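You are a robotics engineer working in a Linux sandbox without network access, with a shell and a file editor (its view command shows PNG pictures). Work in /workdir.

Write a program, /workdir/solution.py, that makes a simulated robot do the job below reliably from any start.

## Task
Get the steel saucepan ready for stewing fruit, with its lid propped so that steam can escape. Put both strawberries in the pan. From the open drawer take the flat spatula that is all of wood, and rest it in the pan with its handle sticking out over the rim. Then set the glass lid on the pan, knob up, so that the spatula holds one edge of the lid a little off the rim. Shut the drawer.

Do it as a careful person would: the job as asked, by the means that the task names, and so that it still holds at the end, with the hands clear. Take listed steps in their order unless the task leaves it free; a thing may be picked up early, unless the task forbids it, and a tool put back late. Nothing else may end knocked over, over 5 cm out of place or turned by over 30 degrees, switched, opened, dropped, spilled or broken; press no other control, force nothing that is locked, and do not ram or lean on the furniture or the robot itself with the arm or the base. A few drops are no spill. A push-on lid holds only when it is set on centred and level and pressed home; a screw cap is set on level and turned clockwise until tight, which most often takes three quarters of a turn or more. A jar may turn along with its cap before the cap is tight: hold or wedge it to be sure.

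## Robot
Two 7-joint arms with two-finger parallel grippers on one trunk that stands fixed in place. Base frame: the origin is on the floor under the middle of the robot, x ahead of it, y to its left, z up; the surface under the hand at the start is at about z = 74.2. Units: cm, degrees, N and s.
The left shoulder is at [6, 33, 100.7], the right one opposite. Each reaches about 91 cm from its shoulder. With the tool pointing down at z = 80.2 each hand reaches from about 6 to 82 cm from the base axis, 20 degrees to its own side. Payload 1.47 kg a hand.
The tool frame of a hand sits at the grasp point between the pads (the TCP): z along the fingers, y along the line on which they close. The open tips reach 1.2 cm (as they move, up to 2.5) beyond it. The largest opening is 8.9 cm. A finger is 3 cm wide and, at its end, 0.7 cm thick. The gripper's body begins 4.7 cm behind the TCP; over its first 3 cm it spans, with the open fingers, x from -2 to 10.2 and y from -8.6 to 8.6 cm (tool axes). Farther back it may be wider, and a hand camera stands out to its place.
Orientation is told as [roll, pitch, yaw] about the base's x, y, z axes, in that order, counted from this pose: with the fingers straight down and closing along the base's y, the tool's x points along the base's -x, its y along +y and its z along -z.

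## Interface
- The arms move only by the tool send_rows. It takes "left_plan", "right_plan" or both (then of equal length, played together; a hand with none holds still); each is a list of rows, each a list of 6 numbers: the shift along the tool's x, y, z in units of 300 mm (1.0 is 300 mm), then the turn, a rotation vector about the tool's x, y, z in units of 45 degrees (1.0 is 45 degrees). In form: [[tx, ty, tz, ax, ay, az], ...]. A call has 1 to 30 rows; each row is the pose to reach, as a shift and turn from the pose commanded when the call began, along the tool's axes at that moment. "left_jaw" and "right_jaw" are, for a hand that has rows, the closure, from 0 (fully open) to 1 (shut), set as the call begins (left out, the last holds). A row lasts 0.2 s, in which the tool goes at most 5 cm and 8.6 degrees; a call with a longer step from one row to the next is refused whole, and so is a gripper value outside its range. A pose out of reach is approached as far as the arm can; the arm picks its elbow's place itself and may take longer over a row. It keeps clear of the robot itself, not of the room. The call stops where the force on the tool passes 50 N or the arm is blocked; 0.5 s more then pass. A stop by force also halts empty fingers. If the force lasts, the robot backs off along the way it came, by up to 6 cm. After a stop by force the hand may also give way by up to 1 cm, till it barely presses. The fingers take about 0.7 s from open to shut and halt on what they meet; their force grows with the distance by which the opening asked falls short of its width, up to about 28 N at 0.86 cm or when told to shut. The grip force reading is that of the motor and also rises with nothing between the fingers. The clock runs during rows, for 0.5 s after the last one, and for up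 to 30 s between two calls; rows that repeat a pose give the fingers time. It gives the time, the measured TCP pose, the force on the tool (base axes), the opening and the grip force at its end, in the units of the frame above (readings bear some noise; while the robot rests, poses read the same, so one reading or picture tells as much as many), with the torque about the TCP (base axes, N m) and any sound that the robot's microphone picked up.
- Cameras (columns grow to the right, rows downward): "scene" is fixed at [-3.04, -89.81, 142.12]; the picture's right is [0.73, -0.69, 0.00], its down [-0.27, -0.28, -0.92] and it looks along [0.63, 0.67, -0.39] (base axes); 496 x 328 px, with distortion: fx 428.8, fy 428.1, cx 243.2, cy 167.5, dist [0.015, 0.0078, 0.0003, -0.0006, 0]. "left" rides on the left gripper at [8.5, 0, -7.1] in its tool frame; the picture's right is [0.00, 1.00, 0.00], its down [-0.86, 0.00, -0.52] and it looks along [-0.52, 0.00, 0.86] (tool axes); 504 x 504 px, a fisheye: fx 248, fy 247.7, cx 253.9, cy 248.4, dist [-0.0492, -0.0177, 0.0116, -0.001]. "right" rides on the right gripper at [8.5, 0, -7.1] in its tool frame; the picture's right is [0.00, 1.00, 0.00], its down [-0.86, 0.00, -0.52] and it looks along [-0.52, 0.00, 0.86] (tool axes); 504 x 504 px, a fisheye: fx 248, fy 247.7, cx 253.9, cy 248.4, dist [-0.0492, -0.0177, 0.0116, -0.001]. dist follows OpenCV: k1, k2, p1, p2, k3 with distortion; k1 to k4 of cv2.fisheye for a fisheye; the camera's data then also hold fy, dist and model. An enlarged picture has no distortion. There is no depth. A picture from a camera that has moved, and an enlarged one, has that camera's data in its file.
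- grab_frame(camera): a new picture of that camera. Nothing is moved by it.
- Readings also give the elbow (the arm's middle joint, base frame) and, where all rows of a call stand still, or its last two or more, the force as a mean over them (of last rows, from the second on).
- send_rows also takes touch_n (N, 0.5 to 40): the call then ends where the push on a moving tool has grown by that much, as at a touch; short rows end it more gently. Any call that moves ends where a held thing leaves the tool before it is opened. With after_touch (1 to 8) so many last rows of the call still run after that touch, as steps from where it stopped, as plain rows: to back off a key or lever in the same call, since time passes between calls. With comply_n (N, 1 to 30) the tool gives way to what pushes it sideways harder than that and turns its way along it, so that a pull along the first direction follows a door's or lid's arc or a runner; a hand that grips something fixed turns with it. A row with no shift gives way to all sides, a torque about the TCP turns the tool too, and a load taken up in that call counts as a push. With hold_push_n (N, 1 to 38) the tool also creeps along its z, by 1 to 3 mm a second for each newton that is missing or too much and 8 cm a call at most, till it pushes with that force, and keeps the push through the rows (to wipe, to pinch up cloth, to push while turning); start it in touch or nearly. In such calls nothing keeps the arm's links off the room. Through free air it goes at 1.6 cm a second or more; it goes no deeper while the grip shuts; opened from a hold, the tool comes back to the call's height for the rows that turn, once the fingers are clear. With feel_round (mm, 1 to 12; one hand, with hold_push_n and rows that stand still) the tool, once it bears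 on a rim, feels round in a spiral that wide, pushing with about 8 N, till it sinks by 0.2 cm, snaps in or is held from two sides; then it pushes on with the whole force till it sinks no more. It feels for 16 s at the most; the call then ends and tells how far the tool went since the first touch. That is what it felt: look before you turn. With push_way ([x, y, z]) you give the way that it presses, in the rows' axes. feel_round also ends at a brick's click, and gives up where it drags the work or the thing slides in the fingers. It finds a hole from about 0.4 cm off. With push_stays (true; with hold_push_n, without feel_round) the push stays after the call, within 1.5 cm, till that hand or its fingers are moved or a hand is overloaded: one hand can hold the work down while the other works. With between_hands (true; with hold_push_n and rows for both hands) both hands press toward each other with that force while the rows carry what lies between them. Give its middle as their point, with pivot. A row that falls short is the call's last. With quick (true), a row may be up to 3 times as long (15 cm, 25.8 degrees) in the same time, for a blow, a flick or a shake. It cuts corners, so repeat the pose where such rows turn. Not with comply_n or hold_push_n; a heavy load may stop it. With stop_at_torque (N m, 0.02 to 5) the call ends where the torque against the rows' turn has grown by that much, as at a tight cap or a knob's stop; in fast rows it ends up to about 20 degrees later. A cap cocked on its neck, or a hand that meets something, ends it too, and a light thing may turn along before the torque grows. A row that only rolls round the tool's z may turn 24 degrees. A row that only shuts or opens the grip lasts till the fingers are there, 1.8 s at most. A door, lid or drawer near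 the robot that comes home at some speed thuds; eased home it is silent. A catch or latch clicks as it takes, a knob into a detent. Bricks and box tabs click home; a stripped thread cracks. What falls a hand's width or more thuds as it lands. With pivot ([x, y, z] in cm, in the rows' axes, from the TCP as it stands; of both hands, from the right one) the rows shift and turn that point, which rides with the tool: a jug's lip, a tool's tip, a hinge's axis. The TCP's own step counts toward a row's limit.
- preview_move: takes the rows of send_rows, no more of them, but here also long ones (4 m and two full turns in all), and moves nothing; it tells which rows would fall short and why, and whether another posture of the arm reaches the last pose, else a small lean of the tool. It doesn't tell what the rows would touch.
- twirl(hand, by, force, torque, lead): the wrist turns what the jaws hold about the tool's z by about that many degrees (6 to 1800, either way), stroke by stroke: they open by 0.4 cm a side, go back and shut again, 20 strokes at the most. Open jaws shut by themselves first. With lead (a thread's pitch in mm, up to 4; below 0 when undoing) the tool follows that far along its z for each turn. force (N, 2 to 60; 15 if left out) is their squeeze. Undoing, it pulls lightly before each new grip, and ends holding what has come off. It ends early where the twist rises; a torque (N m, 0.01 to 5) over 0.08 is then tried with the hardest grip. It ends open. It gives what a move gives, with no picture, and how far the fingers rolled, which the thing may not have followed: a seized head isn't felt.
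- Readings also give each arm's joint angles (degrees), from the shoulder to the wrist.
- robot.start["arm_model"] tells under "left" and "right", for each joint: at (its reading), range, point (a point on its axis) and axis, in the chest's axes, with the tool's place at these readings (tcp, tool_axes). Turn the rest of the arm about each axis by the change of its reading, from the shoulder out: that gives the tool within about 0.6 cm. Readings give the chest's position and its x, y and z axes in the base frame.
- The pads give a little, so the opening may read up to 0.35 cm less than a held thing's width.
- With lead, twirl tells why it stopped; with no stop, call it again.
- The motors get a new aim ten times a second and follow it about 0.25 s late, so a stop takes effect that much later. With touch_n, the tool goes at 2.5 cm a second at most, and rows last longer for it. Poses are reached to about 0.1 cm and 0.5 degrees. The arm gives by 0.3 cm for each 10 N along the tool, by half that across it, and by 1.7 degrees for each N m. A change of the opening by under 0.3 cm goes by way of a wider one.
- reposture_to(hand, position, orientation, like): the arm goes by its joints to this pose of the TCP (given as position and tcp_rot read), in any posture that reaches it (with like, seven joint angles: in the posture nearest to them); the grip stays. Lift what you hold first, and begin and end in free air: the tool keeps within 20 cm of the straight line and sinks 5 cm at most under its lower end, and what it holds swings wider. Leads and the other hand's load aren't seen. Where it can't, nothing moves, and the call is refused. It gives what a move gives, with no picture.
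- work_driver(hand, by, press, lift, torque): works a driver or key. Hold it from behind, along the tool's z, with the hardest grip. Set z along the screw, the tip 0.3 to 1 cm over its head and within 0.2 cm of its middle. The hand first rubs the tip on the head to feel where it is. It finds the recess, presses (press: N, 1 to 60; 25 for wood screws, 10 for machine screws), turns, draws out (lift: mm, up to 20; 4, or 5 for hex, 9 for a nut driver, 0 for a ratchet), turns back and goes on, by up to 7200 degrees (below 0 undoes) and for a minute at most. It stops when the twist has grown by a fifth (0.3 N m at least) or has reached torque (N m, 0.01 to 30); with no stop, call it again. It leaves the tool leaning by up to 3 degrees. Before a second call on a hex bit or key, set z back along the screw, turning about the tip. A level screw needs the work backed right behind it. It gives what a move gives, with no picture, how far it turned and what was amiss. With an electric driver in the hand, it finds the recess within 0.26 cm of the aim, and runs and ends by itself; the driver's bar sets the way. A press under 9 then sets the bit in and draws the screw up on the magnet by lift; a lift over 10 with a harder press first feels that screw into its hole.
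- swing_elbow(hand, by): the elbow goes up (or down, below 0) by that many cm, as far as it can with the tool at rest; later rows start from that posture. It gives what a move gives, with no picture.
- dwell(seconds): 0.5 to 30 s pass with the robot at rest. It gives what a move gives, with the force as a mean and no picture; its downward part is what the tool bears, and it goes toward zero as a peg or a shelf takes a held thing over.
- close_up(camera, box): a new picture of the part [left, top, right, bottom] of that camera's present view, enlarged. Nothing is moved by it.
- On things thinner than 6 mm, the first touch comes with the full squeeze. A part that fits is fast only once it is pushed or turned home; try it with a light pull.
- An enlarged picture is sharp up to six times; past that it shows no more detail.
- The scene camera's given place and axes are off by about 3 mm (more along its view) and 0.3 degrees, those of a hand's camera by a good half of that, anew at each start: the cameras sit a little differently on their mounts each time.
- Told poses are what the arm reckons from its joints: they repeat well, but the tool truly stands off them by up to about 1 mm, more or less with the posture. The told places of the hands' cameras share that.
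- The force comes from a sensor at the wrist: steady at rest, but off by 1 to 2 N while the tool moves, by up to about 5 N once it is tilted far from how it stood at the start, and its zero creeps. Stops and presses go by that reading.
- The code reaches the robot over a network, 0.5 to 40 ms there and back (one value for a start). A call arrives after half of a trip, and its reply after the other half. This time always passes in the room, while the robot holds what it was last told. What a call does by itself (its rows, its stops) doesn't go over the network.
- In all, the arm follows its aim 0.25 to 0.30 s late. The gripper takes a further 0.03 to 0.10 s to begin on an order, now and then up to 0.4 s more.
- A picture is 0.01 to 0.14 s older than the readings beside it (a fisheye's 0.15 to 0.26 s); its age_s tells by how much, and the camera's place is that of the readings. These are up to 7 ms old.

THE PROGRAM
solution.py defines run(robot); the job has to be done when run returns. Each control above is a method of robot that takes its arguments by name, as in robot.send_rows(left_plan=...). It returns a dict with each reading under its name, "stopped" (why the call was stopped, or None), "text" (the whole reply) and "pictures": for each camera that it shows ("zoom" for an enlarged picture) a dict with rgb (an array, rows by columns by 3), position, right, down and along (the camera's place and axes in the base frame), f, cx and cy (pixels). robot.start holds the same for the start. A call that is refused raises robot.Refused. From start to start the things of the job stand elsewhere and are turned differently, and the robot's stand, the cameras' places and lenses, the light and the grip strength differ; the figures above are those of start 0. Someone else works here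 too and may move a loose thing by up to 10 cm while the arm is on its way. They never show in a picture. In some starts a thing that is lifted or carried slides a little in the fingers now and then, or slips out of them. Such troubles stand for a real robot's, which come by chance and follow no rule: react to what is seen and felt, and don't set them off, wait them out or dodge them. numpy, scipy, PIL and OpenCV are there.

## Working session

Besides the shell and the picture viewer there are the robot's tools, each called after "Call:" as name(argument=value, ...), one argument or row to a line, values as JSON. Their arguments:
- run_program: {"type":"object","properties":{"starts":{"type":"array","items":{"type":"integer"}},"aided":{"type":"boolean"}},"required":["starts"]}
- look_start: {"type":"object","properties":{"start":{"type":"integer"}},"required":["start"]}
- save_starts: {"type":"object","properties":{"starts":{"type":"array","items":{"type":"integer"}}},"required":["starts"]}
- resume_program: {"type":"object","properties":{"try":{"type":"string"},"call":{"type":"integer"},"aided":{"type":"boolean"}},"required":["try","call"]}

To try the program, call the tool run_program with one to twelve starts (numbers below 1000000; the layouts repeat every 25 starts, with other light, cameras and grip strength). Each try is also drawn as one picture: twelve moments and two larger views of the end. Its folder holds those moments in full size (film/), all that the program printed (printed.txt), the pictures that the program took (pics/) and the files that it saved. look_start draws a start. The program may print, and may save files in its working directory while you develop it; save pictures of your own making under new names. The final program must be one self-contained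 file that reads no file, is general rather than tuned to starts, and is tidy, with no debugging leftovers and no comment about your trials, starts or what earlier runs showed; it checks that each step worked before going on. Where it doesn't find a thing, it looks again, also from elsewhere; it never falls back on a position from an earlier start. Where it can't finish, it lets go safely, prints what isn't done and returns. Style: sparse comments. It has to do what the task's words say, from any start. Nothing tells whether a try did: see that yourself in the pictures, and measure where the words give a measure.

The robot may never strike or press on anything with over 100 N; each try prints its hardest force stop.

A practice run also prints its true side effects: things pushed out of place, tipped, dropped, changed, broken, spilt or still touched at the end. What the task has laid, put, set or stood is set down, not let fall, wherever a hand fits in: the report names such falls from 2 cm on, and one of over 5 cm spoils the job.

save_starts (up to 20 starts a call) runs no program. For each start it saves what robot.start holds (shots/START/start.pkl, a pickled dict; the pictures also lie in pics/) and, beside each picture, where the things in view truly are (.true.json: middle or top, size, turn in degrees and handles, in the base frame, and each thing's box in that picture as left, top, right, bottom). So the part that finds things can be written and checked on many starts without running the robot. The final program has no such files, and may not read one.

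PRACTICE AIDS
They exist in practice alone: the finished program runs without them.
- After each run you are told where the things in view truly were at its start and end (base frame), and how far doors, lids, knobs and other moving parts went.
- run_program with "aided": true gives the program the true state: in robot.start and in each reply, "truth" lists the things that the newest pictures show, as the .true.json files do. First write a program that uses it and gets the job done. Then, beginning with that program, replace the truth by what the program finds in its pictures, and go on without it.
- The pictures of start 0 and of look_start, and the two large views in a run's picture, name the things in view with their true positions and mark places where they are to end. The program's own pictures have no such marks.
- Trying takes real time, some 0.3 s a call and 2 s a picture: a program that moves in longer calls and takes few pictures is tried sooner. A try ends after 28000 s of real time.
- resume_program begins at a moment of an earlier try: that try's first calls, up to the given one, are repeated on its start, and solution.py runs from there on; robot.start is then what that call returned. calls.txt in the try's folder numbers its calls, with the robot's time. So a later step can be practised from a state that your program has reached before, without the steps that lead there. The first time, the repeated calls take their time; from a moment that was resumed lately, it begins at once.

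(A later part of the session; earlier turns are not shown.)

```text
truly, at the end (base frame, cm): strawberry middle [62.8, -15.7, 92.6], turned 157.0 degrees; saucepan middle [68.6, -10.7, 95.9], turned 23.0 degrees; strawberry middle [59.5, -13.3, 92.8], turned -33.0 degrees; wooden spatula middle [54.2, -19.8, 104.9], turned 40.0 degrees; centre top drawer middle [45.7, 4.3, 76.5], slid to 30.0 (shut 0.0, open 46.0); saucepan lid middle [70.5, -51.5, 93.9], turned 106.0 degrees; pastry brush middle [49.0, -14.0, 74.8], turned 0.0 degrees; whisk middle [49.0, 25.0, 76.9], turned 0.0 degrees; slotted spoon middle [49.0, 7.0, 75.4], turned 0.0 degrees; tongs middle [49.6, -2.5, 75.7], turned 0.0 degrees; cereal bowl middle [84.6, 27.0, 94.4], turned -90.0 degrees; turner middle [49.0, 35.0, 75.2], turned 0.0 degrees
truly, parts that move: centre top drawer slides from 0 (shut) to 460 (open) mm: 300 at the start, 300 to 300 on the way, 300 at the end; portable cooktop heat dial turns from 210 (shut) to 0 (open) degrees: 210 at the start, 210 to 210 on the way, 210 at the end; kitchen scale tare button slides from 0 (shut) to 2 (open) mm: -0 at the start, -0 to -0 on the way, -0 at the end; blender speed dial turns from 0 (shut) to 120 (open) degrees: 0 at the start, 0 to 0 on the way, 0 at the end
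Traceback (most recent call last):
numpy._core._exceptions._UFuncOutputCastingError: Cannot cast ufunc 'multiply' output from dtype('float64') to dtype('bool') with casting rule 'same_kind'

During handling of the above exception, another exception occurred:

Traceback (most recent call last):
  File "solution.py", line 1682, in run
    try: _run(t)
         ~~~~^^^
  File "solution.py", line 1616, in run
    while steps and job.complete(steps[0][0]):
                    ~~~~~~~~~~~~^^^^^^^^^^^^^
  File "solution.py", line 1175, in complete
    step()
    ~~~~^^
  File "solution.py", line 1415, in rest_spatula
    before, grip = grip, self.check_load(spatula_outline(0.45), spatula_points(), grip, pan_view)
                         ~~~~~~~~~~~~~~~^^^^^^^^^^^^^^^^^^^^^^^^^^^^^^^^^^^^^^^^^^^^^^^^^^^^^^^^^
  File "solution.py", line 1356, in check_load
    if not pan_looks_the_same(pan_view, views[1], self.room.pan):
           ~~~~~~~~~~~~~~~~~~^^^^^^^^^^^^^^^^^^^^^^^^^^^^^^^^^^^
  File "solution.py", line 1670, in call
    TR.note('    SEE',name[5:],_show(v),'|',*['%.2f'%d for d in DBG[:6]]); return r
                               ~~~~~^^^
  File "solution.py", line 1664, in _show
    return 'None' if v is None else str(np.round(v,1).tolist())
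                                        ~~~~~~~~^^^^^
numpy._core._exceptions._UFuncOutputCastingError: Cannot cast ufunc 'multiply' output from dtype('float64') to dtype('bool') with casting rule 'same_kind'

start 18: the program crashed; ended at 283 s after 202 calls; force stops 0; side effects: wooden spatula is still touched; picture: runs/023_start18/film.png
truly, at the start (base frame, cm): strawberry middle [63.1, 18.0, 92.6], turned -86.0 degrees; saucepan middle [66.0, -9.4, 95.9], turned 63.0 degrees; strawberry middle [83.6, 49.5, 92.3], turned -124.0 degrees; wooden spatula middle [43.0, -13.4, 74.8], turned -11.0 degrees; centre top drawer middle [45.7, 14.3, 76.5], slid to 30.0 (shut 0.0, open 46.0); saucepan lid middle [74.3, -52.6, 93.9], turned -145.0 degrees
truly, at the end (base frame, cm): strawberry middle [64.1, -20.5, 92.6], turned -47.0 degrees; saucepan middle [66.0, -9.4, 95.9], turned 63.0 degrees; strawberry middle [61.4, -15.9, 92.8], turned 146.0 degrees; wooden spatula middle [54.4, -21.8, 104.7], turned 30.0 degrees; centre top drawer middle [45.7, 14.3, 76.5], slid to 30.0 (shut 0.0, open 46.0); saucepan lid middle [74.3, -52.6, 93.9], turned -145.0 degrees; tongs middle [49.6, 7.5, 75.7], turned 0.0 degrees; slotted spoon middle [49.0, 17.0, 75.4], turned 0.0 degrees; pastry brush middle [49.0, -4.0, 74.8], turned 0.0 degrees; portable cooktop heat dial middle [89.9, -1.0, 94.7], turned to 210.0 degrees (shut 210.0, open 0.0)
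truly, parts that move: centre top drawer slides from 0 (shut) to 460 (open) mm: 300 at the start, 300 to 300 on the way, 300 at the end; portable cooktop heat dial turns from 210 (shut) to 0 (open) degrees: 210 at the start, 210 to 210 on the way, 210 at the end; toaster cancel button slides from 0 (shut) to 2 (open) mm: -0 at the start, -0 to -0 on the way, -0 at the end; kitchen scale tare button slides from 0 (shut) to 2 (open) mm: -0 at the start, -0 to -0 on the way, -0 at the end; blender speed dial turns from 0 (shut) to 120 (open) degrees: 0 at the start, 0 to 0 on the way, 0 at the end; dial turns from 0 (shut) to 355 (open) degrees: 0 at the start, 0 to 0 on the way, 0 at the end
t certain
Traceback (most recent call last):
numpy._core._exceptions._UFuncOutputCastingError: Cannot cast ufunc 'multiply' output from dtype('float64') to dtype('bool') with casting rule 'same_kind'

During handling of the above exception, another exception occurred:

Traceback (most recent call last):
  File "solution.py", line 1682, in run
    try: _run(t)
         ~~~~^^^
  File "solution.py", line 1616, in run
    while steps and job.complete(steps[0][0]):
                    ~~~~~~~~~~~~^^^^^^^^^^^^^
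  File "solution.py", line 1175, in complete
    step()
    ~~~~^^
  File "solution.py", line 1415, in rest_spatula
    before, grip = grip, self.check_load(spatula_outline(0.45), spatula_points(), grip, pan_view)
                         ~~~~~~~~~~~~~~~^^^^^^^^^^^^^^^^^^^^^^^^^^^^^^^^^^^^^^^^^^^^^^^^^^^^^^^^^
  File "solution.py", line 1356, in check_load
    if not pan_looks_the_same(pan_view, views[1], self.room.pan):
           ~~~~~~~~~~~~~~~~~~^^^^^^^^^^^^^^^^^^^^^^^^^^^^^^^^^^^
  File "solution.py", line 1670, in call
    TR.note('    SEE',name[5:],_show(v),'|',*['%.2f'%d for d in DBG[:6]]); return r
                               ~~~~~^^^
  File "solution.py", line 1664, in _show
    return 'None' if v is None else str(np.round(v,1).tolist())
                                        ~~~~~~~~^^^^^
numpy._core._exceptions._UFuncOutputCastingError: Cannot cast ufunc 'multiply' output from dtype('float64') to dtype('bool') with casting rule 'same_kind'

start 19: the program crashed; ended at 177 s after 122 calls; force stops 0; side effects: wooden spatula is still touched; picture: runs/023_start19/film.png
truly, at the start (base frame, cm): strawberry middle [55.5, 39.5, 92.6], turned 104.0 degrees; saucepan middle [70.4, 2.8, 95.9], turned -88.0 degrees; strawberry middle [74.7, 45.8, 92.3], turned -65.0 degrees; wooden spatula middle [49.0, -12.0, 74.8], turned 0.0 degrees; centre top drawer middle [45.7, 14.3, 76.5], slid to 30.0 (shut 0.0, open 46.0); saucepan lid middle [67.3, -29.5, 93.9], turned 36.0 degrees
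truly, at the end (base frame, cm): strawberry middle [69.1, 11.4, 93.1], turned -5.0 degrees; saucepan middle [70.4, 2.8, 95.9], turned -88.0 degrees; strawberry middle [72.8, 8.7, 92.8], turned -76.0 degrees; wooden spatula middle [63.0, 5.1, 104.9], turned 39.0 degrees; centre top drawer middle [45.7, 14.3, 76.5], slid to 29.97 (shut 0.0, open 46.0); saucepan lid middle [67.3, -29.5, 93.9], turned 36.0 degrees; pastry brush middle [49.0, -4.0, 74.8], turned 0.0 degrees; tongs middle [49.6, 7.5, 75.7], turned 0.0 degrees; portable cooktop heat dial middle [89.9, -1.0, 94.7], turned to 210.0 degrees (shut 210.0, open 0.0); slotted spoon middle [49.0, 17.0, 75.4], turned 0.0 degrees; whisk middle [49.0, 35.0, 76.9], turned 0.0 degrees; turner middle [49.0, 45.0, 75.2], turned 0.0 degrees; cereal bowl middle [88.9, 37.0, 94.4], turned -90.0 degrees
truly, parts that move: centre top drawer slides from 0 (shut) to 460 (open) mm: 300 at the start, 299.7 to 300 on the way, 299.7 at the end; kitchen scale tare button slides from 0 (shut) to 2 (open) mm: -0 at the start, -0 to -0 on the way, -0 at the end; portable cooktop heat dial turns from 210 (shut) to 0 (open) degrees: 210 at the start, 210 to 210 on the way, 210 at the end; blender speed dial turns from 0 (shut) to 120 (open) degrees: 0 at the start, 0 to 0 on the way, 0 at the end; dial turns from 0 (shut) to 355 (open) degrees: 0 at the start, 0 to 0 on the way, 0 at the end; wide top drawer slides from 0 (shut) to 460 (open) mm: 0 at the start, 0 to 0 on the way, 0 at the end; toaster browning dial turns from 0 (shut) to 250 (open) degrees: 100 at the start, 100 to 100 on the way, 100 at the end; toaster cancel button slides from 0 (shut) to 2 (open) mm: -0 at the start, -0 to -0 on the way, -0 at the end
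Traceback (most recent call last):
numpy._core._exceptions._UFuncOutputCastingError: Cannot cast ufunc 'multiply' output from dtype('float64') to dtype('bool') with casting rule 'same_kind'

During handling of the above exception, another exception occurred:

Traceback (most recent call last):
  File "solution.py", line 1682, in run
    try: _run(t)
         ~~~~^^^
  File "solution.py", line 1616, in run
    while steps and job.complete(steps[0][0]):
                    ~~~~~~~~~~~~^^^^^^^^^^^^^
  File "solution.py", line 1175, in complete
    step()
    ~~~~^^
  File "solution.py", line 1415, in rest_spatula
    before, grip = grip, self.check_load(spatula_outline(0.45), spatula_points(), grip, pan_view)
                         ~~~~~~~~~~~~~~~^^^^^^^^^^^^^^^^^^^^^^^^^^^^^^^^^^^^^^^^^^^^^^^^^^^^^^^^^
  File "solution.py", line 1356, in check_load
    if not pan_looks_the_same(pan_view, views[1], self.room.pan):
           ~~~~~~~~~~~~~~~~~~^^^^^^^^^^^^^^^^^^^^^^^^^^^^^^^^^^^
  File "solution.py", line 1670, in call
    TR.note('    SEE',name[5:],_show(v),'|',*['%.2f'%d for d in DBG[:6]]); return r
                               ~~~~~^^^
  File "solution.py", line 1664, in _show
    return 'None' if v is None else str(np.round(v,1).tolist())
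                                        ~~~~~~~~^^^^^
numpy._core._exceptions._UFuncOutputCastingError: Cannot cast ufunc 'multiply' output from dtype('float64') to dtype('bool') with casting rule 'same_kind'

start 20: the program ran to its end; ended at 161 s after 136 calls; force stops 0; side effects: none; picture: runs/023_start20/film.png
truly, at the start (base frame, cm): strawberry middle [70.3, 23.8, 92.6], turned -21.0 degrees; saucepan middle [63.0, -12.8, 95.9], turned -90.0 degrees; strawberry middle [60.5, 41.0, 92.3], turned 110.0 degrees; wooden spatula middle [44.0, -22.0, 74.8], turned 0.0 degrees; centre top drawer middle [40.7, 4.3, 76.5], slid to 30.0 (shut 0.0, open 46.0); saucepan lid middle [59.0, -45.9, 93.9], turned -125.0 degrees
truly, at the end (base frame, cm): strawberry middle [64.7, -7.4, 92.6], turned -69.0 degrees; saucepan middle [63.0, -12.8, 95.9], turned -90.0 degrees; strawberry middle [62.5, -4.2, 92.8], turned 126.0 degrees; wooden spatula middle [50.8, -27.6, 74.8], turned 0.0 degrees; centre top drawer middle [41.1, 4.3, 76.5], slid to 29.62 (shut 0.0, open 46.0); saucepan lid middle [59.0, -45.9, 93.9], turned -125.0 degrees; turner middle [44.4, 35.0, 75.2], turned 0.0 degrees
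truly, parts that move: centre top drawer slides from 0 (shut) to 460 (open) mm: 300 at the start, 296.2 to 300 on the way, 296.2 at the end; kitchen scale tare button slides from 0 (shut) to 2 (open) mm: -0 at the start, -0 to -0 on the way, -0 at the end; blender speed dial turns from 0 (shut) to 120 (open) degrees: 0 at the start, 0 to 0 on the way, 0 at the end; portable cooktop heat dial turns from 210 (shut) to 0 (open) degrees: 210 at the start, 210 to 210 on the way, 210 at the end
rest_spatula: the spatula is out of reach
rest_spatula: the spatula is out of reach
rest_spatula: the spatula is out of reach
rest_spatula: the spatula is out of reach
rest_spatula: the spatula is out of reach
Not done: spatula resting in the pan; lid propped on the spatula; drawer shut

start 21: the program crashed; ended at 325 s after 236 calls; force stops 0; side effects: wooden spatula is still touched; picture: runs/023_start21/film.png
truly, at the start (base frame, cm): strawberry middle [85.6, 41.3, 92.6], turned -162.0 degrees; saucepan middle [71.4, -13.0, 95.9], turned 175.0 degrees; strawberry middle [82.5, 17.3, 92.3], turned -50.0 degrees; wooden spatula middle [50.0, -37.3, 74.8], turned 4.0 degrees; centre top drawer middle [50.7, -10.7, 76.5], slid to 30.0 (shut 0.0, open 46.0); saucepan lid middle [69.1, -43.8, 93.9], turned 130.0 degrees
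truly, at the end (base frame, cm): strawberry middle [84.7, -14.9, 92.6], turned 176.0 degrees; saucepan middle [71.4, -13.0, 95.9], turned 175.0 degrees; strawberry middle [81.0, -12.9, 92.8], turned -11.0 degrees; wooden spatula middle [74.4, -20.1, 104.5], turned 50.0 degrees; centre top drawer middle [50.7, -10.7, 76.5], slid to 30.0 (shut 0.0, open 46.0); saucepan lid middle [69.1, -43.8, 93.9], turned 130.0 degrees; portable cooktop heat dial middle [94.9, -26.0, 94.7], turned to 210.0 degrees (shut 210.0, open 0.0); cereal bowl middle [97.0, 29.3, 94.4], turned -90.0 degrees; pastry brush middle [54.0, -29.0, 74.8], turned 0.0 degrees; tongs middle [54.6, -17.5, 75.7], turned 0.0 degrees; kitchen scale tare button middle [93.4, 42.5, 92.9], slid to -0.0 (shut 0.0, open 0.2); slotted spoon middle [54.0, -8.0, 75.4], turned 0.0 degrees; slice of bread middle [98.4, -52.1, 92.3]; side plate middle [98.5, -52.0, 92.0], turned -90.0 degrees; blender speed dial middle [110.7, 22.0, 99.5], turned to 0.0 degrees (shut 0.0, open 120.0); turner middle [54.0, 20.0, 75.2], turned 0.0 degrees
truly, parts that move: centre top drawer slides from 0 (shut) to 460 (open) mm: 300 at the start, 300 to 300 on the way, 300 at the end; kitchen scale tare button slides from 0 (shut) to 2 (open) mm: -0 at the start, -0 to -0 on the way, -0 at the end; blender speed dial turns from 0 (shut) to 120 (open) degrees: 0 at the start, 0 to 0 on the way, 0 at the end; dial turns from 0 (shut) to 355 (open) degrees: 0 at the start, 0 to 0 on the way, 0 at the end; portable cooktop heat dial turns from 210 (shut) to 0 (open) degrees: 210 at the start, 210 to 210 on the way, 210 at the end; middle drawer slides from 0 (shut) to 460 (open) mm: 0 at the start, 0 to 0 on the way, 0 at the end; left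 top drawer slides from 0 (shut) to 460 (open) mm: 0 at the start, 0 to 0 on the way, 0 at the end; pepper mill head turns from 0 (shut) to 360 (open) degrees: 0 at the start, 0 to 0 on the way, 0 at the end
t it held
Traceback (most recent call last):
numpy._core._exceptions._UFuncOutputCastingError: Cannot cast ufunc 'multiply' output from dtype('float64') to dtype('bool') with casting rule 'same_kind'

During handling of the above exception, another exception occurred:

Traceback (most recent call last):
  File "solution.py", line 1682, in run
    try: _run(t)
         ~~~~^^^
  File "solution.py", line 1616, in run
    while steps and job.complete(steps[0][0]):
                    ~~~~~~~~~~~~^^^^^^^^^^^^^
  File "solution.py", line 1175, in complete
    step()
    ~~~~^^
  File "solution.py", line 1415, in rest_spatula
    before, grip = grip, self.check_load(spatula_outline(0.45), spatula_points(), grip, pan_view)
                         ~~~~~~~~~~~~~~~^^^^^^^^^^^^^^^^^^^^^^^^^^^^^^^^^^^^^^^^^^^^^^^^^^^^^^^^^
  File "solution.py", line 1356, in check_load
    if not pan_looks_the_same(pan_view, views[1], self.room.pan):
           ~~~~~~~~~~~~~~~~~~^^^^^^^^^^^^^^^^^^^^^^^^^^^^^^^^^^^
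  File "solution.py", line 1670, in call
    TR.note('    SEE',name[5:],_show(v),'|',*['%.2f'%d for d in DBG[:6]]); return r
                               ~~~~~^^^
  File "solution.py", line 1664, in _show
    return 'None' if v is None else str(np.round(v,1).tolist())
                                        ~~~~~~~~^^^^^
numpy._core._exceptions._UFuncOutputCastingError: Cannot cast ufunc 'multiply' output from dtype('float64') to dtype('bool') with casting rule 'same_kind'

start 23: the program ran to its end; ended at 539 s after 419 calls; force stops 0; side effects: none; picture: runs/023_start23/film.png
truly, at the start (base frame, cm): strawberry middle [72.9, 41.9, 92.6], turned -23.0 degrees; saucepan middle [72.6, -2.8, 95.9], turned 87.0 degrees; strawberry middle [81.1, 48.9, 92.3], turned -57.0 degrees; wooden spatula middle [58.6, -34.6, 74.8], turned -173.0 degrees; centre top drawer middle [55.7, -5.7, 76.5], slid to 30.0 (shut 0.0, open 46.0); saucepan lid middle [80.6, -54.4, 93.9], turned -78.0 degrees
truly, at the end (base frame, cm): strawberry middle [74.4, -13.7, 92.6], turned -59.0 degrees; saucepan middle [72.6, -2.8, 95.9], turned 87.0 degrees; strawberry middle [68.6, 22.1, 92.1], turned 175.0 degrees; wooden spatula middle [58.6, -34.6, 74.8], turned -173.0 degrees; centre top drawer middle [55.7, -5.7, 76.5], slid to 30.0 (shut 0.0, open 46.0); saucepan lid middle [80.6, -54.4, 93.9], turned -78.0 degrees
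truly, parts that move: centre top drawer slides from 0 (shut) to 460 (open) mm: 300 at the start, 300 to 300 on the way, 300 at the end; kitchen scale tare button slides from 0 (shut) to 2 (open) mm: -0 at the start, -0 to -0 on the way, -0 at the end; left top drawer slides from 0 (shut) to 460 (open) mm: 0 at the start, 0 to 0 on the way, 0 at the end; portable cooktop heat dial turns from 210 (shut) to 0 (open) degrees: 210 at the start, 210 to 210 on the way, 210 at the end; blender speed dial turns from 0 (shut) to 120 (open) degrees: 0 at the start, 0 to 0 on the way, 0 at the end
put_berries_in: the left hand lost what it held
put_berries_in: the right hand lost what it held
put_berries_in: the strawberry could not be gripped
put_berries_in: the strawberry could not be gripped
put_berries_in: the strawberry could not be gripped
Not done: both strawberries in the pan; spatula resting in the pan; lid propped on the spatula; drawer shut
```

```bash
cd /workdir; cat dev/trace.py; cat dev/build.sh; wc -l src/*.py
```

```text
# ---- development tracing (not part of the final program)
import pickle as _pickle, time as _time, traceback as _tb, sys as _sys
class _Trace:
    def __init__(s, robot):
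        s.t0=_time.time(); s.r=robot; s.start=robot.start; s.Refused=robot.Refused; s.pics=[]; s.f=open('trace.txt','w'); s.n=0
        s.truth=robot.start.get('truth'); s.last={}; s.reply=robot.start
        for c,p in robot.start.get('pictures',{}).items(): s.keep(c,p,robot.start,'start')
    def keep(s,c,p,r,who):
        q=dict(p); q['rgb']=cv2.imencode('.png',p['rgb'])[1]
        st={k:v for k,v in s.reply.items() if k.endswith(('_position','_tcp_rot','_width'))}
        s.pics.append(dict(n=s.n,cam=c,pic=q,truth=r.get('truth'),state=st,who=who))
    def note(s,*a):
        print(*a,file=s.f,flush=True)
    def __getattr__(s,name):
        fn=getattr(s.r,name)
        def call(**kw):
            who='/'.join(f.name for f in _tb.extract_stack()[:-1] if f.name not in('_run_module_as_main','_run_code','<module>','run','_run','call','send','main','<lambda>','attempt','<listcomp>','follow','complete'))[-60:]
            if s.n>700 or _time.time()-s.t0>1500: raise SystemExit('CAP')
            r=fn(**kw); s.n+=1
            if 'left_position' in r: s.reply=r
            if r.get('truth'): s.truth=r['truth']
            for c,p in r.get('pictures',{}).items(): s.keep(c,p,r,who)
            if name=='preview_move':
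                if 'short' in r['text']: s.note(s.n,who,'PREVIEW',r['text'][:200])
            elif name in('send_rows','reposture_to','dwell'):
                h=kw.get('hand') or ('left' if 'left_plan' in kw else 'right')
                ex=[l[:150] for l in r['text'].split('\n') if not l.startswith(('time_s','left_','right_','chest','left joints','right joints','stops so'))]
                s.note(s.n,'t%.0f'%r['time_s'],who,h[0],r[h+'_position'],r[h+'_tcp_rot'],'F',r[h+'_ft_force'],'w',r[h+'_gripper_width'],r[h+'_grip_force'],'j',[int(j) for j in r[h+'_joint angles']],*ex)
            else: s.note(s.n,who,name,kw.get('camera'))
            for t in r.get('truth') or []:
                if t['name'] in('strawberry','saucepan','saucepan lid','wooden spatula','centre top drawer'):
                    k=t['name']+str(t.get('size',[0,''])[1]); v=np.array(t['centre']+[t.get('yaw',0)/10,t.get('tilt',0)/10])
                    if k not in s.last or abs(v-s.last[k]).max()>0.15:
                        s.last[k]=v; s.note('        TRUE',k,t['centre'],t.get('yaw'),t.get('tilt'))
            return r
        return call
def _show(v):
    if isinstance(v,np.ndarray) and v.shape==(4,4): return '%s az%.0f el%.0f tilt%.0f'%(np.round(v[:3,3],1).tolist(),azimuth_of(v[:3,0]),np.degrees(np.arcsin(v[2,0])),np.degrees(np.arccos(min(1,abs(v[2,2])))))
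    if isinstance(v,(list,tuple)): return '('+' '.join(_show(x) for x in v)+')'
    return 'None' if v is None else str(np.round(v,1).tolist())
def _wrap(name):
    fn=globals()[name]
    def call(*a,**k):
        DBG.clear(); r=fn(*a,**k)
        v=r@shift(SPATULA_LENGTH/2*X) if 'spatula' in name and r is not None else r
        TR.note('    SEE',name[5:],_show(v),'|',*['%.2f'%d for d in DBG[:6]]); return r
    globals()[name]=call
for _n in [n for n in globals() if n.startswith('find_') and n!='find_round_thing' or n=='pan_looks_the_same']: _wrap(_n)
_run=run
def run(robot):
    global print, TR
    t=TR=_Trace(robot)
    import builtins, signal
    signal.alarm(1700)
    def print(*a,**k):
        builtins.print(*a,**k)
        if 'file' not in k: builtins.print('PRINT',*a,file=t.f,flush=True)
    try: _run(t)
    finally:
        t.note('cpu',_time.process_time()); _pickle.dump(t.pics,open('log.pkl','wb'))
#!/bin/bash
cd /workdir; cat src/a_geom.py src/b_vision.py src/c_arm.py src/d_plan.py src/e_job.py dev/trace.py > solution.py; python -c "import solution"
  296 src/a_geom.py
  407 src/b_vision.py
  239 src/c_arm.py
  217 src/d_plan.py
  463 src/e_job.py
 1622 total
```

```bash
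cd /workdir; cat src/a_geom.py
```

```text
"""Strawberries into the saucepan, wooden spatula over its rim, lid propped on that, drawer shut.

Lengths are in cm and angles in degrees. A pose is a 4 x 4 matrix in the base frame.
"""
from contextlib import contextmanager, suppress
from copy import copy
from functools import lru_cache, partial
from itertools import combinations

import cv2
import numpy as np
from numpy.linalg import inv as inverse
from scipy import ndimage
from scipy.spatial.transform import Rotation

X, Y, Z = np.eye(3)
ATTEMPTS = 5

# Kitchen
COUNTER_TOP, COUNTER_UNDERSIDE = 91.0, 86.8
DRAWER_FLOOR, DRAWER_WALL_TOP, DRAWER_FRONT_TOP = 74.2, 83.5, 86.5
DRAWER_WIDTH, FRONT_THICKNESS, FRONT_SETBACK = 78.2, 2.1, 1.6

# Things
RIM_TOP, PAN_FLOOR = COUNTER_TOP + 9.25, COUNTER_TOP + 0.4
PAN_OUTER, PAN_INNER, PAN_HANDLE_END = 8.85, 8.25, 25.5
LID_RADIUS, LID_BAND_HEIGHT, KNOB_RADIUS, KNOB_HEIGHT = 9.0, 1.0, 2.05, 5.2
BERRY_COUNT, BERRY_RADIUS = 2, 1.55
SPATULA_LENGTH, SHAFT_RADIUS = 29.7, 0.55
SPATULA_OUTLINE = ((0, 0.5, 4.0, 5.5, 7.0, 8.0, 24.0, 27.5, 29.0, 29.7),
                   (2.3, 2.75, 2.8, 2.1, 0.8, 0.6, 0.6, 0.9, 0.85, 0.4))

# Robot
OPENING = 8.87
UPPER_ARM, FOREARM, FOREARM_BEND = 29.77, 35.12, 12.75
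HAND_LENGTH, WRIST_OFFSET = 24.68, 7.62
CAMERA_PLACE, CLEAREST_SIGHT = np.array([8.5, 0, -7.1]), np.array([-0.225, 0, 0.974])


class Trouble(Exception):
    """A step did not go as planned."""


def needed(value, complaint):
    if value is None:
        raise Trouble(complaint)
    return value


# ---------------------------------------------------------------- geometry

def norm(v):
    return np.linalg.norm(v, axis=-1)


def unit(v):
    return v / (norm(v)[..., None] + 1e-9)


def dot(a, b):
    return np.sum(a * b, axis=-1)


def vec(*parts):
    return np.stack(np.broadcast_arrays(*parts), axis=-1).astype(float)


def wrap(angle):
    return (angle + 180) % 360 - 180


def sin(angle):
    return np.sin(np.radians(angle))


def cos(angle):
    return np.cos(np.radians(angle))


def heading(azimuth):
    return vec(cos(azimuth), sin(azimuth), 0)


def azimuth_of(v):
    return np.degrees(np.arctan2(v[..., 1], v[..., 0]))


def grid(*axes):
    return [a.ravel().astype(float) for a in np.meshgrid(*axes, indexing="ij")]


def shift(v):
    v = np.asarray(v, float)
    pose = np.tile(np.eye(4), v.shape[:-1] + (1, 1))
    pose[..., :3, 3] = v
    return pose


def turn(axis, angle):
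    vectors = np.radians(np.asarray(angle, float))[..., None] * axis
    pose = shift(np.zeros_like(vectors))
    pose[..., :3, :3] = Rotation.from_rotvec(vectors).as_matrix()
    return pose


def place_of(pose):
    return pose[..., :3, 3]


def apply(pose, points):
    return points @ np.swapaxes(pose[..., :3, :3], -1, -2) + pose[..., None, :3, 3]


def difference(a, b):
    """Shift and rotation vector that lead from pose a to pose b, in a's axes."""
    step = inverse(a) @ b
    return place_of(step), Rotation.from_matrix(step[:3, :3]).as_rotvec(degrees=True)


def alike(a, b, distance, angle):
    move, twist = difference(a, b)
    return norm(move) < distance and norm(twist) < angle


def interpolate(poses, step, step_angle):
    """Poses along the given way, without its first."""
    way = []
    for a, b in zip(poses, poses[1:]):
        move, twist = difference(a, b)
        count = int(max(1, np.ceil(norm(move) / step), np.ceil(norm(twist) / step_angle)))
        part = np.arange(1, count + 1) / count
        way.extend(a @ shift(part[:, None] * move) @ turn(twist, part))
    return np.array(way)


def tool_pose(place, azimuth, lean=0.0, roll=0.0):
    """Tool with its camera side toward the azimuth, the fingers leaning that way from straight down."""
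    return shift(place) @ turn(Z, azimuth) @ turn(Y, -np.asarray(lean)) @ turn(X, 180 + np.asarray(roll))


def block(low, high, spacing=1.0):
    """Points on the faces of a box."""
    axes = [np.linspace(a, b, int(np.ceil((b - a) / spacing)) + 1) for a, b in zip(low, high)]
    points = vec(*grid(*axes))
    return points[(np.isclose(points, low) | np.isclose(points, high)).any(axis=1)]


def ring(radius, height, count):
    return radius * heading(np.arange(count) * 360 / count) + height * Z


def fingertip_reach(width):
    return np.interp(width, (2.0, 3.4, 4.4, 6.0, 7.5, OPENING), (2.5, 2.45, 2.35, 2.1, 1.7, 1.2))


def hand_parts(width):
    """Surface points of the convex parts of a hand, in the tool frame."""
    half, tip = width / 2, fingertip_reach(width)
    openings = (0, 1.84, 3.43, 4.4, OPENING)
    knuckle = vec(0, np.interp(width, openings, (5.2, 6.0, 6.8, 7.2, 8.7)),
                  np.interp(width, openings, (-3.7, -4.1, -4.6, -5.0, -6.8)))
    link = np.vstack([np.linspace(vec(0, half + 1.5, tip - 4.4), knuckle, 6),
                      np.linspace(knuckle, vec(0, 5.0, knuckle[2] - 2.8), 4)])
    finger = [block((-1.5, half, tip - 4.5), (1.5, half + 0.7, tip), 1.5),
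              block((-0.8, half + 0.7, tip - 5.0), (0.8, half + 1.35, tip - 1.0), 2.0),
              np.vstack([link + 0.7 * X, link - 0.7 * X])]
    around = np.arange(0, 360, 15)
    body = [vec(middle + thick * np.sign(cos(around)) * abs(cos(around)) ** 0.5,
                wide * np.sign(sin(around)) * abs(sin(around)) ** 0.5, z)
            for z, middle, thick, wide in np.linspace((-4.7, 0.3, 2.4, 5.2), (-15.5, 0, 3.8, 4.6), 10)]
    return finger + [part * (1, -1, 1) for part in finger] + [
        np.vstack(body),
        block((-5.8, -1.7, -12.0), (-3.4, 1.7, -8.1), 1.3),
        block((7.4, -1.4, -10.0), (11.0, 1.4, -6.6), 1.8)]


@lru_cache(maxsize=None)
def hand_points(width):
    return np.vstack(hand_parts(width))


def spatula_points():
    """Spatula frame: origin at the blade's end, x toward the handle, z off the blade's face."""
    along = np.linspace(0, SPATULA_LENGTH, 31)
    half = np.interp(along, *SPATULA_OUTLINE)
    return np.vstack([vec(along, side * half, 0) for side in (-1, 0, 1)])


def ends_of(spatula):
    return apply(spatula, vec((0, SPATULA_LENGTH), 0, 0))


def surface_under(spatula):
    return DRAWER_FLOOR if ends_of(spatula)[:, 2].min() < COUNTER_UNDERSIDE else COUNTER_TOP


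def lies_flat(spatula):
    return np.allclose(ends_of(spatula)[:, 2], surface_under(spatula) + SHAFT_RADIUS, atol=0.1)


def resting_spatula(pan, azimuth, tip_radius=6.9, skew=0.0, tip_height=0.0):
    """Pose of the spatula with its blade in the pan and its shaft on the rim at the azimuth."""
    run, rise = tip_radius + PAN_INNER + 0.1, RIM_TOP - PAN_FLOOR - 0.2 - np.abs(tip_height)
    slope = np.degrees(np.arctan2(rise, run) + SHAFT_RADIUS / np.hypot(rise, run))
    on_rim = vec(pan[0], pan[1], RIM_TOP) + (PAN_INNER + 0.1) * heading(azimuth)
    return shift(on_rim) @ turn(Z, azimuth + skew) @ shift(vec(-run, 0, -rise)) @ turn(Y, -slope)


def lid_points():
    """Lid frame: origin in the middle of its lowest edge, z through the knob."""
    return np.vstack([ring(LID_RADIUS, LID_BAND_HEIGHT, 48), ring(8.0, 0, 48), ring(4.0, 1.0, 16)])


def box_gap(points, low, high):
    outside = np.maximum(np.subtract(low, points), np.subtract(points, high))
    return norm(np.maximum(outside, 0)) + np.minimum(outside.max(axis=-1), 0)


def tube_gap(points, centre, inner, outer, bottom, top):
    radial = vec(norm(points[..., :2] - centre[:2]), points[..., 2])
    return box_gap(radial, (inner, bottom), (outer, top))


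def rod_gap(points, a, b, radius):
    part = np.clip(dot(points - a, b - a) / dot(b - a, b - a), 0, 1)
    return norm(points - a - part[..., None] * (b - a)) - radius


class Room:
    """Where things were last seen, and how far points are from them."""

    def __init__(self):
        self.edge = None          # x of the counter's front edge
        self.front = None         # x of the drawer front's outer face
        self.end = None           # y of the drawer front's right end
        self.pan = None
        self.pan_handle = None    # azimuth
        self.lid = None           # pose; None while it is in a hand
        self.spatula = None       # likewise
        self.berries = []
        self.clutter = None       # map of the distance to other things on the counter

    @contextmanager
    def assuming(self, **things):
        before = {name: getattr(self, name) for name in things}
        vars(self).update(things)
        try:
            yield
        finally:
            vars(self).update(before)

    def gap(self, points):
        """Distance to the nearest thing; what things stand on counts as a little lower than it is."""
        far, sunk = 1e3, 0.6
        edge, front, right, left = self.edge, self.front, self.end, self.end + DRAWER_WIDTH
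        boxes = [((edge, -far, COUNTER_UNDERSIDE), (far, far, COUNTER_TOP - sunk)),
                 ((edge + 4, -far, DRAWER_WALL_TOP + 0.5), (far, far, COUNTER_UNDERSIDE)),
                 ((front, right, 70), (front + FRONT_THICKNESS, left, DRAWER_FRONT_TOP)),
                 ((front + 1, right + 2.9, 70), (front + 3.2, left - 2.9, DRAWER_WALL_TOP)),
                 ((front + 1, right + 2.9, 70), (far, right + 4.1, DRAWER_WALL_TOP)),
                 ((front + 1, left - 5, 70), (far, left - 2, DRAWER_WALL_TOP)),
                 ((front + 1, right + 2.9, 70), (far, left - 2.9, DRAWER_FLOOR - sunk))]
        if points[..., 2].min() > COUNTER_TOP:
            boxes = boxes[:1] + boxes[2:3]
        gaps = [box_gap(points, *box) for box in boxes]
        if self.pan is not None:
            out = heading(self.pan_handle)
            gaps.append(tube_gap(points, self.pan, PAN_INNER, PAN_OUTER, COUNTER_TOP, RIM_TOP))
            gaps.append(rod_gap(points, self.pan + 10 * out + 7.6 * Z,
                                self.pan + (PAN_HANDLE_END - 1) * out + 8.8 * Z, 1.3))
        if self.lid is not None:
            lid = place_of(self.lid)
            gaps.append(tube_gap(points, lid, -far, LID_RADIUS, lid[2] - 1, lid[2] + 2.2))
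            gaps.append(tube_gap(points, lid, -far, KNOB_RADIUS, lid[2], lid[2] + 5.8))
        if self.spatula is not None:
            tip, neck, end = apply(self.spatula, vec((1.5, 5, SPATULA_LENGTH), 0, 0))
            gaps += [rod_gap(points, neck, end, 0.8), rod_gap(points, tip, neck, 2.0)]
        gaps += [norm(points - berry) - 1.7 for berry in self.berries]
        return np.min(gaps, axis=0)

    def level_gap(self, points):
        """Distance to the pan, its handle and the lid, as seen from above."""
        flat, pan, out = points * (1, 1, 0), self.pan * (1, 1, 0), heading(self.pan_handle)
        gaps = [norm(flat - pan) - PAN_OUTER, rod_gap(flat, pan, pan + PAN_HANDLE_END * out, 1.3)]
        if self.lid is not None:
            gaps.append(norm(flat - place_of(self.lid) * (1, 1, 0)) - LID_RADIUS)
        return np.min(gaps, axis=0)

    def in_pan(self, point):
        return norm((point - self.pan)[:2]) < PAN_INNER

    def room_at(self, points):
        """Level distance to the other things on the counter."""
        return np.full(points.shape[:-1], 20.0) if self.clutter is None else self.clutter.at(points)
```

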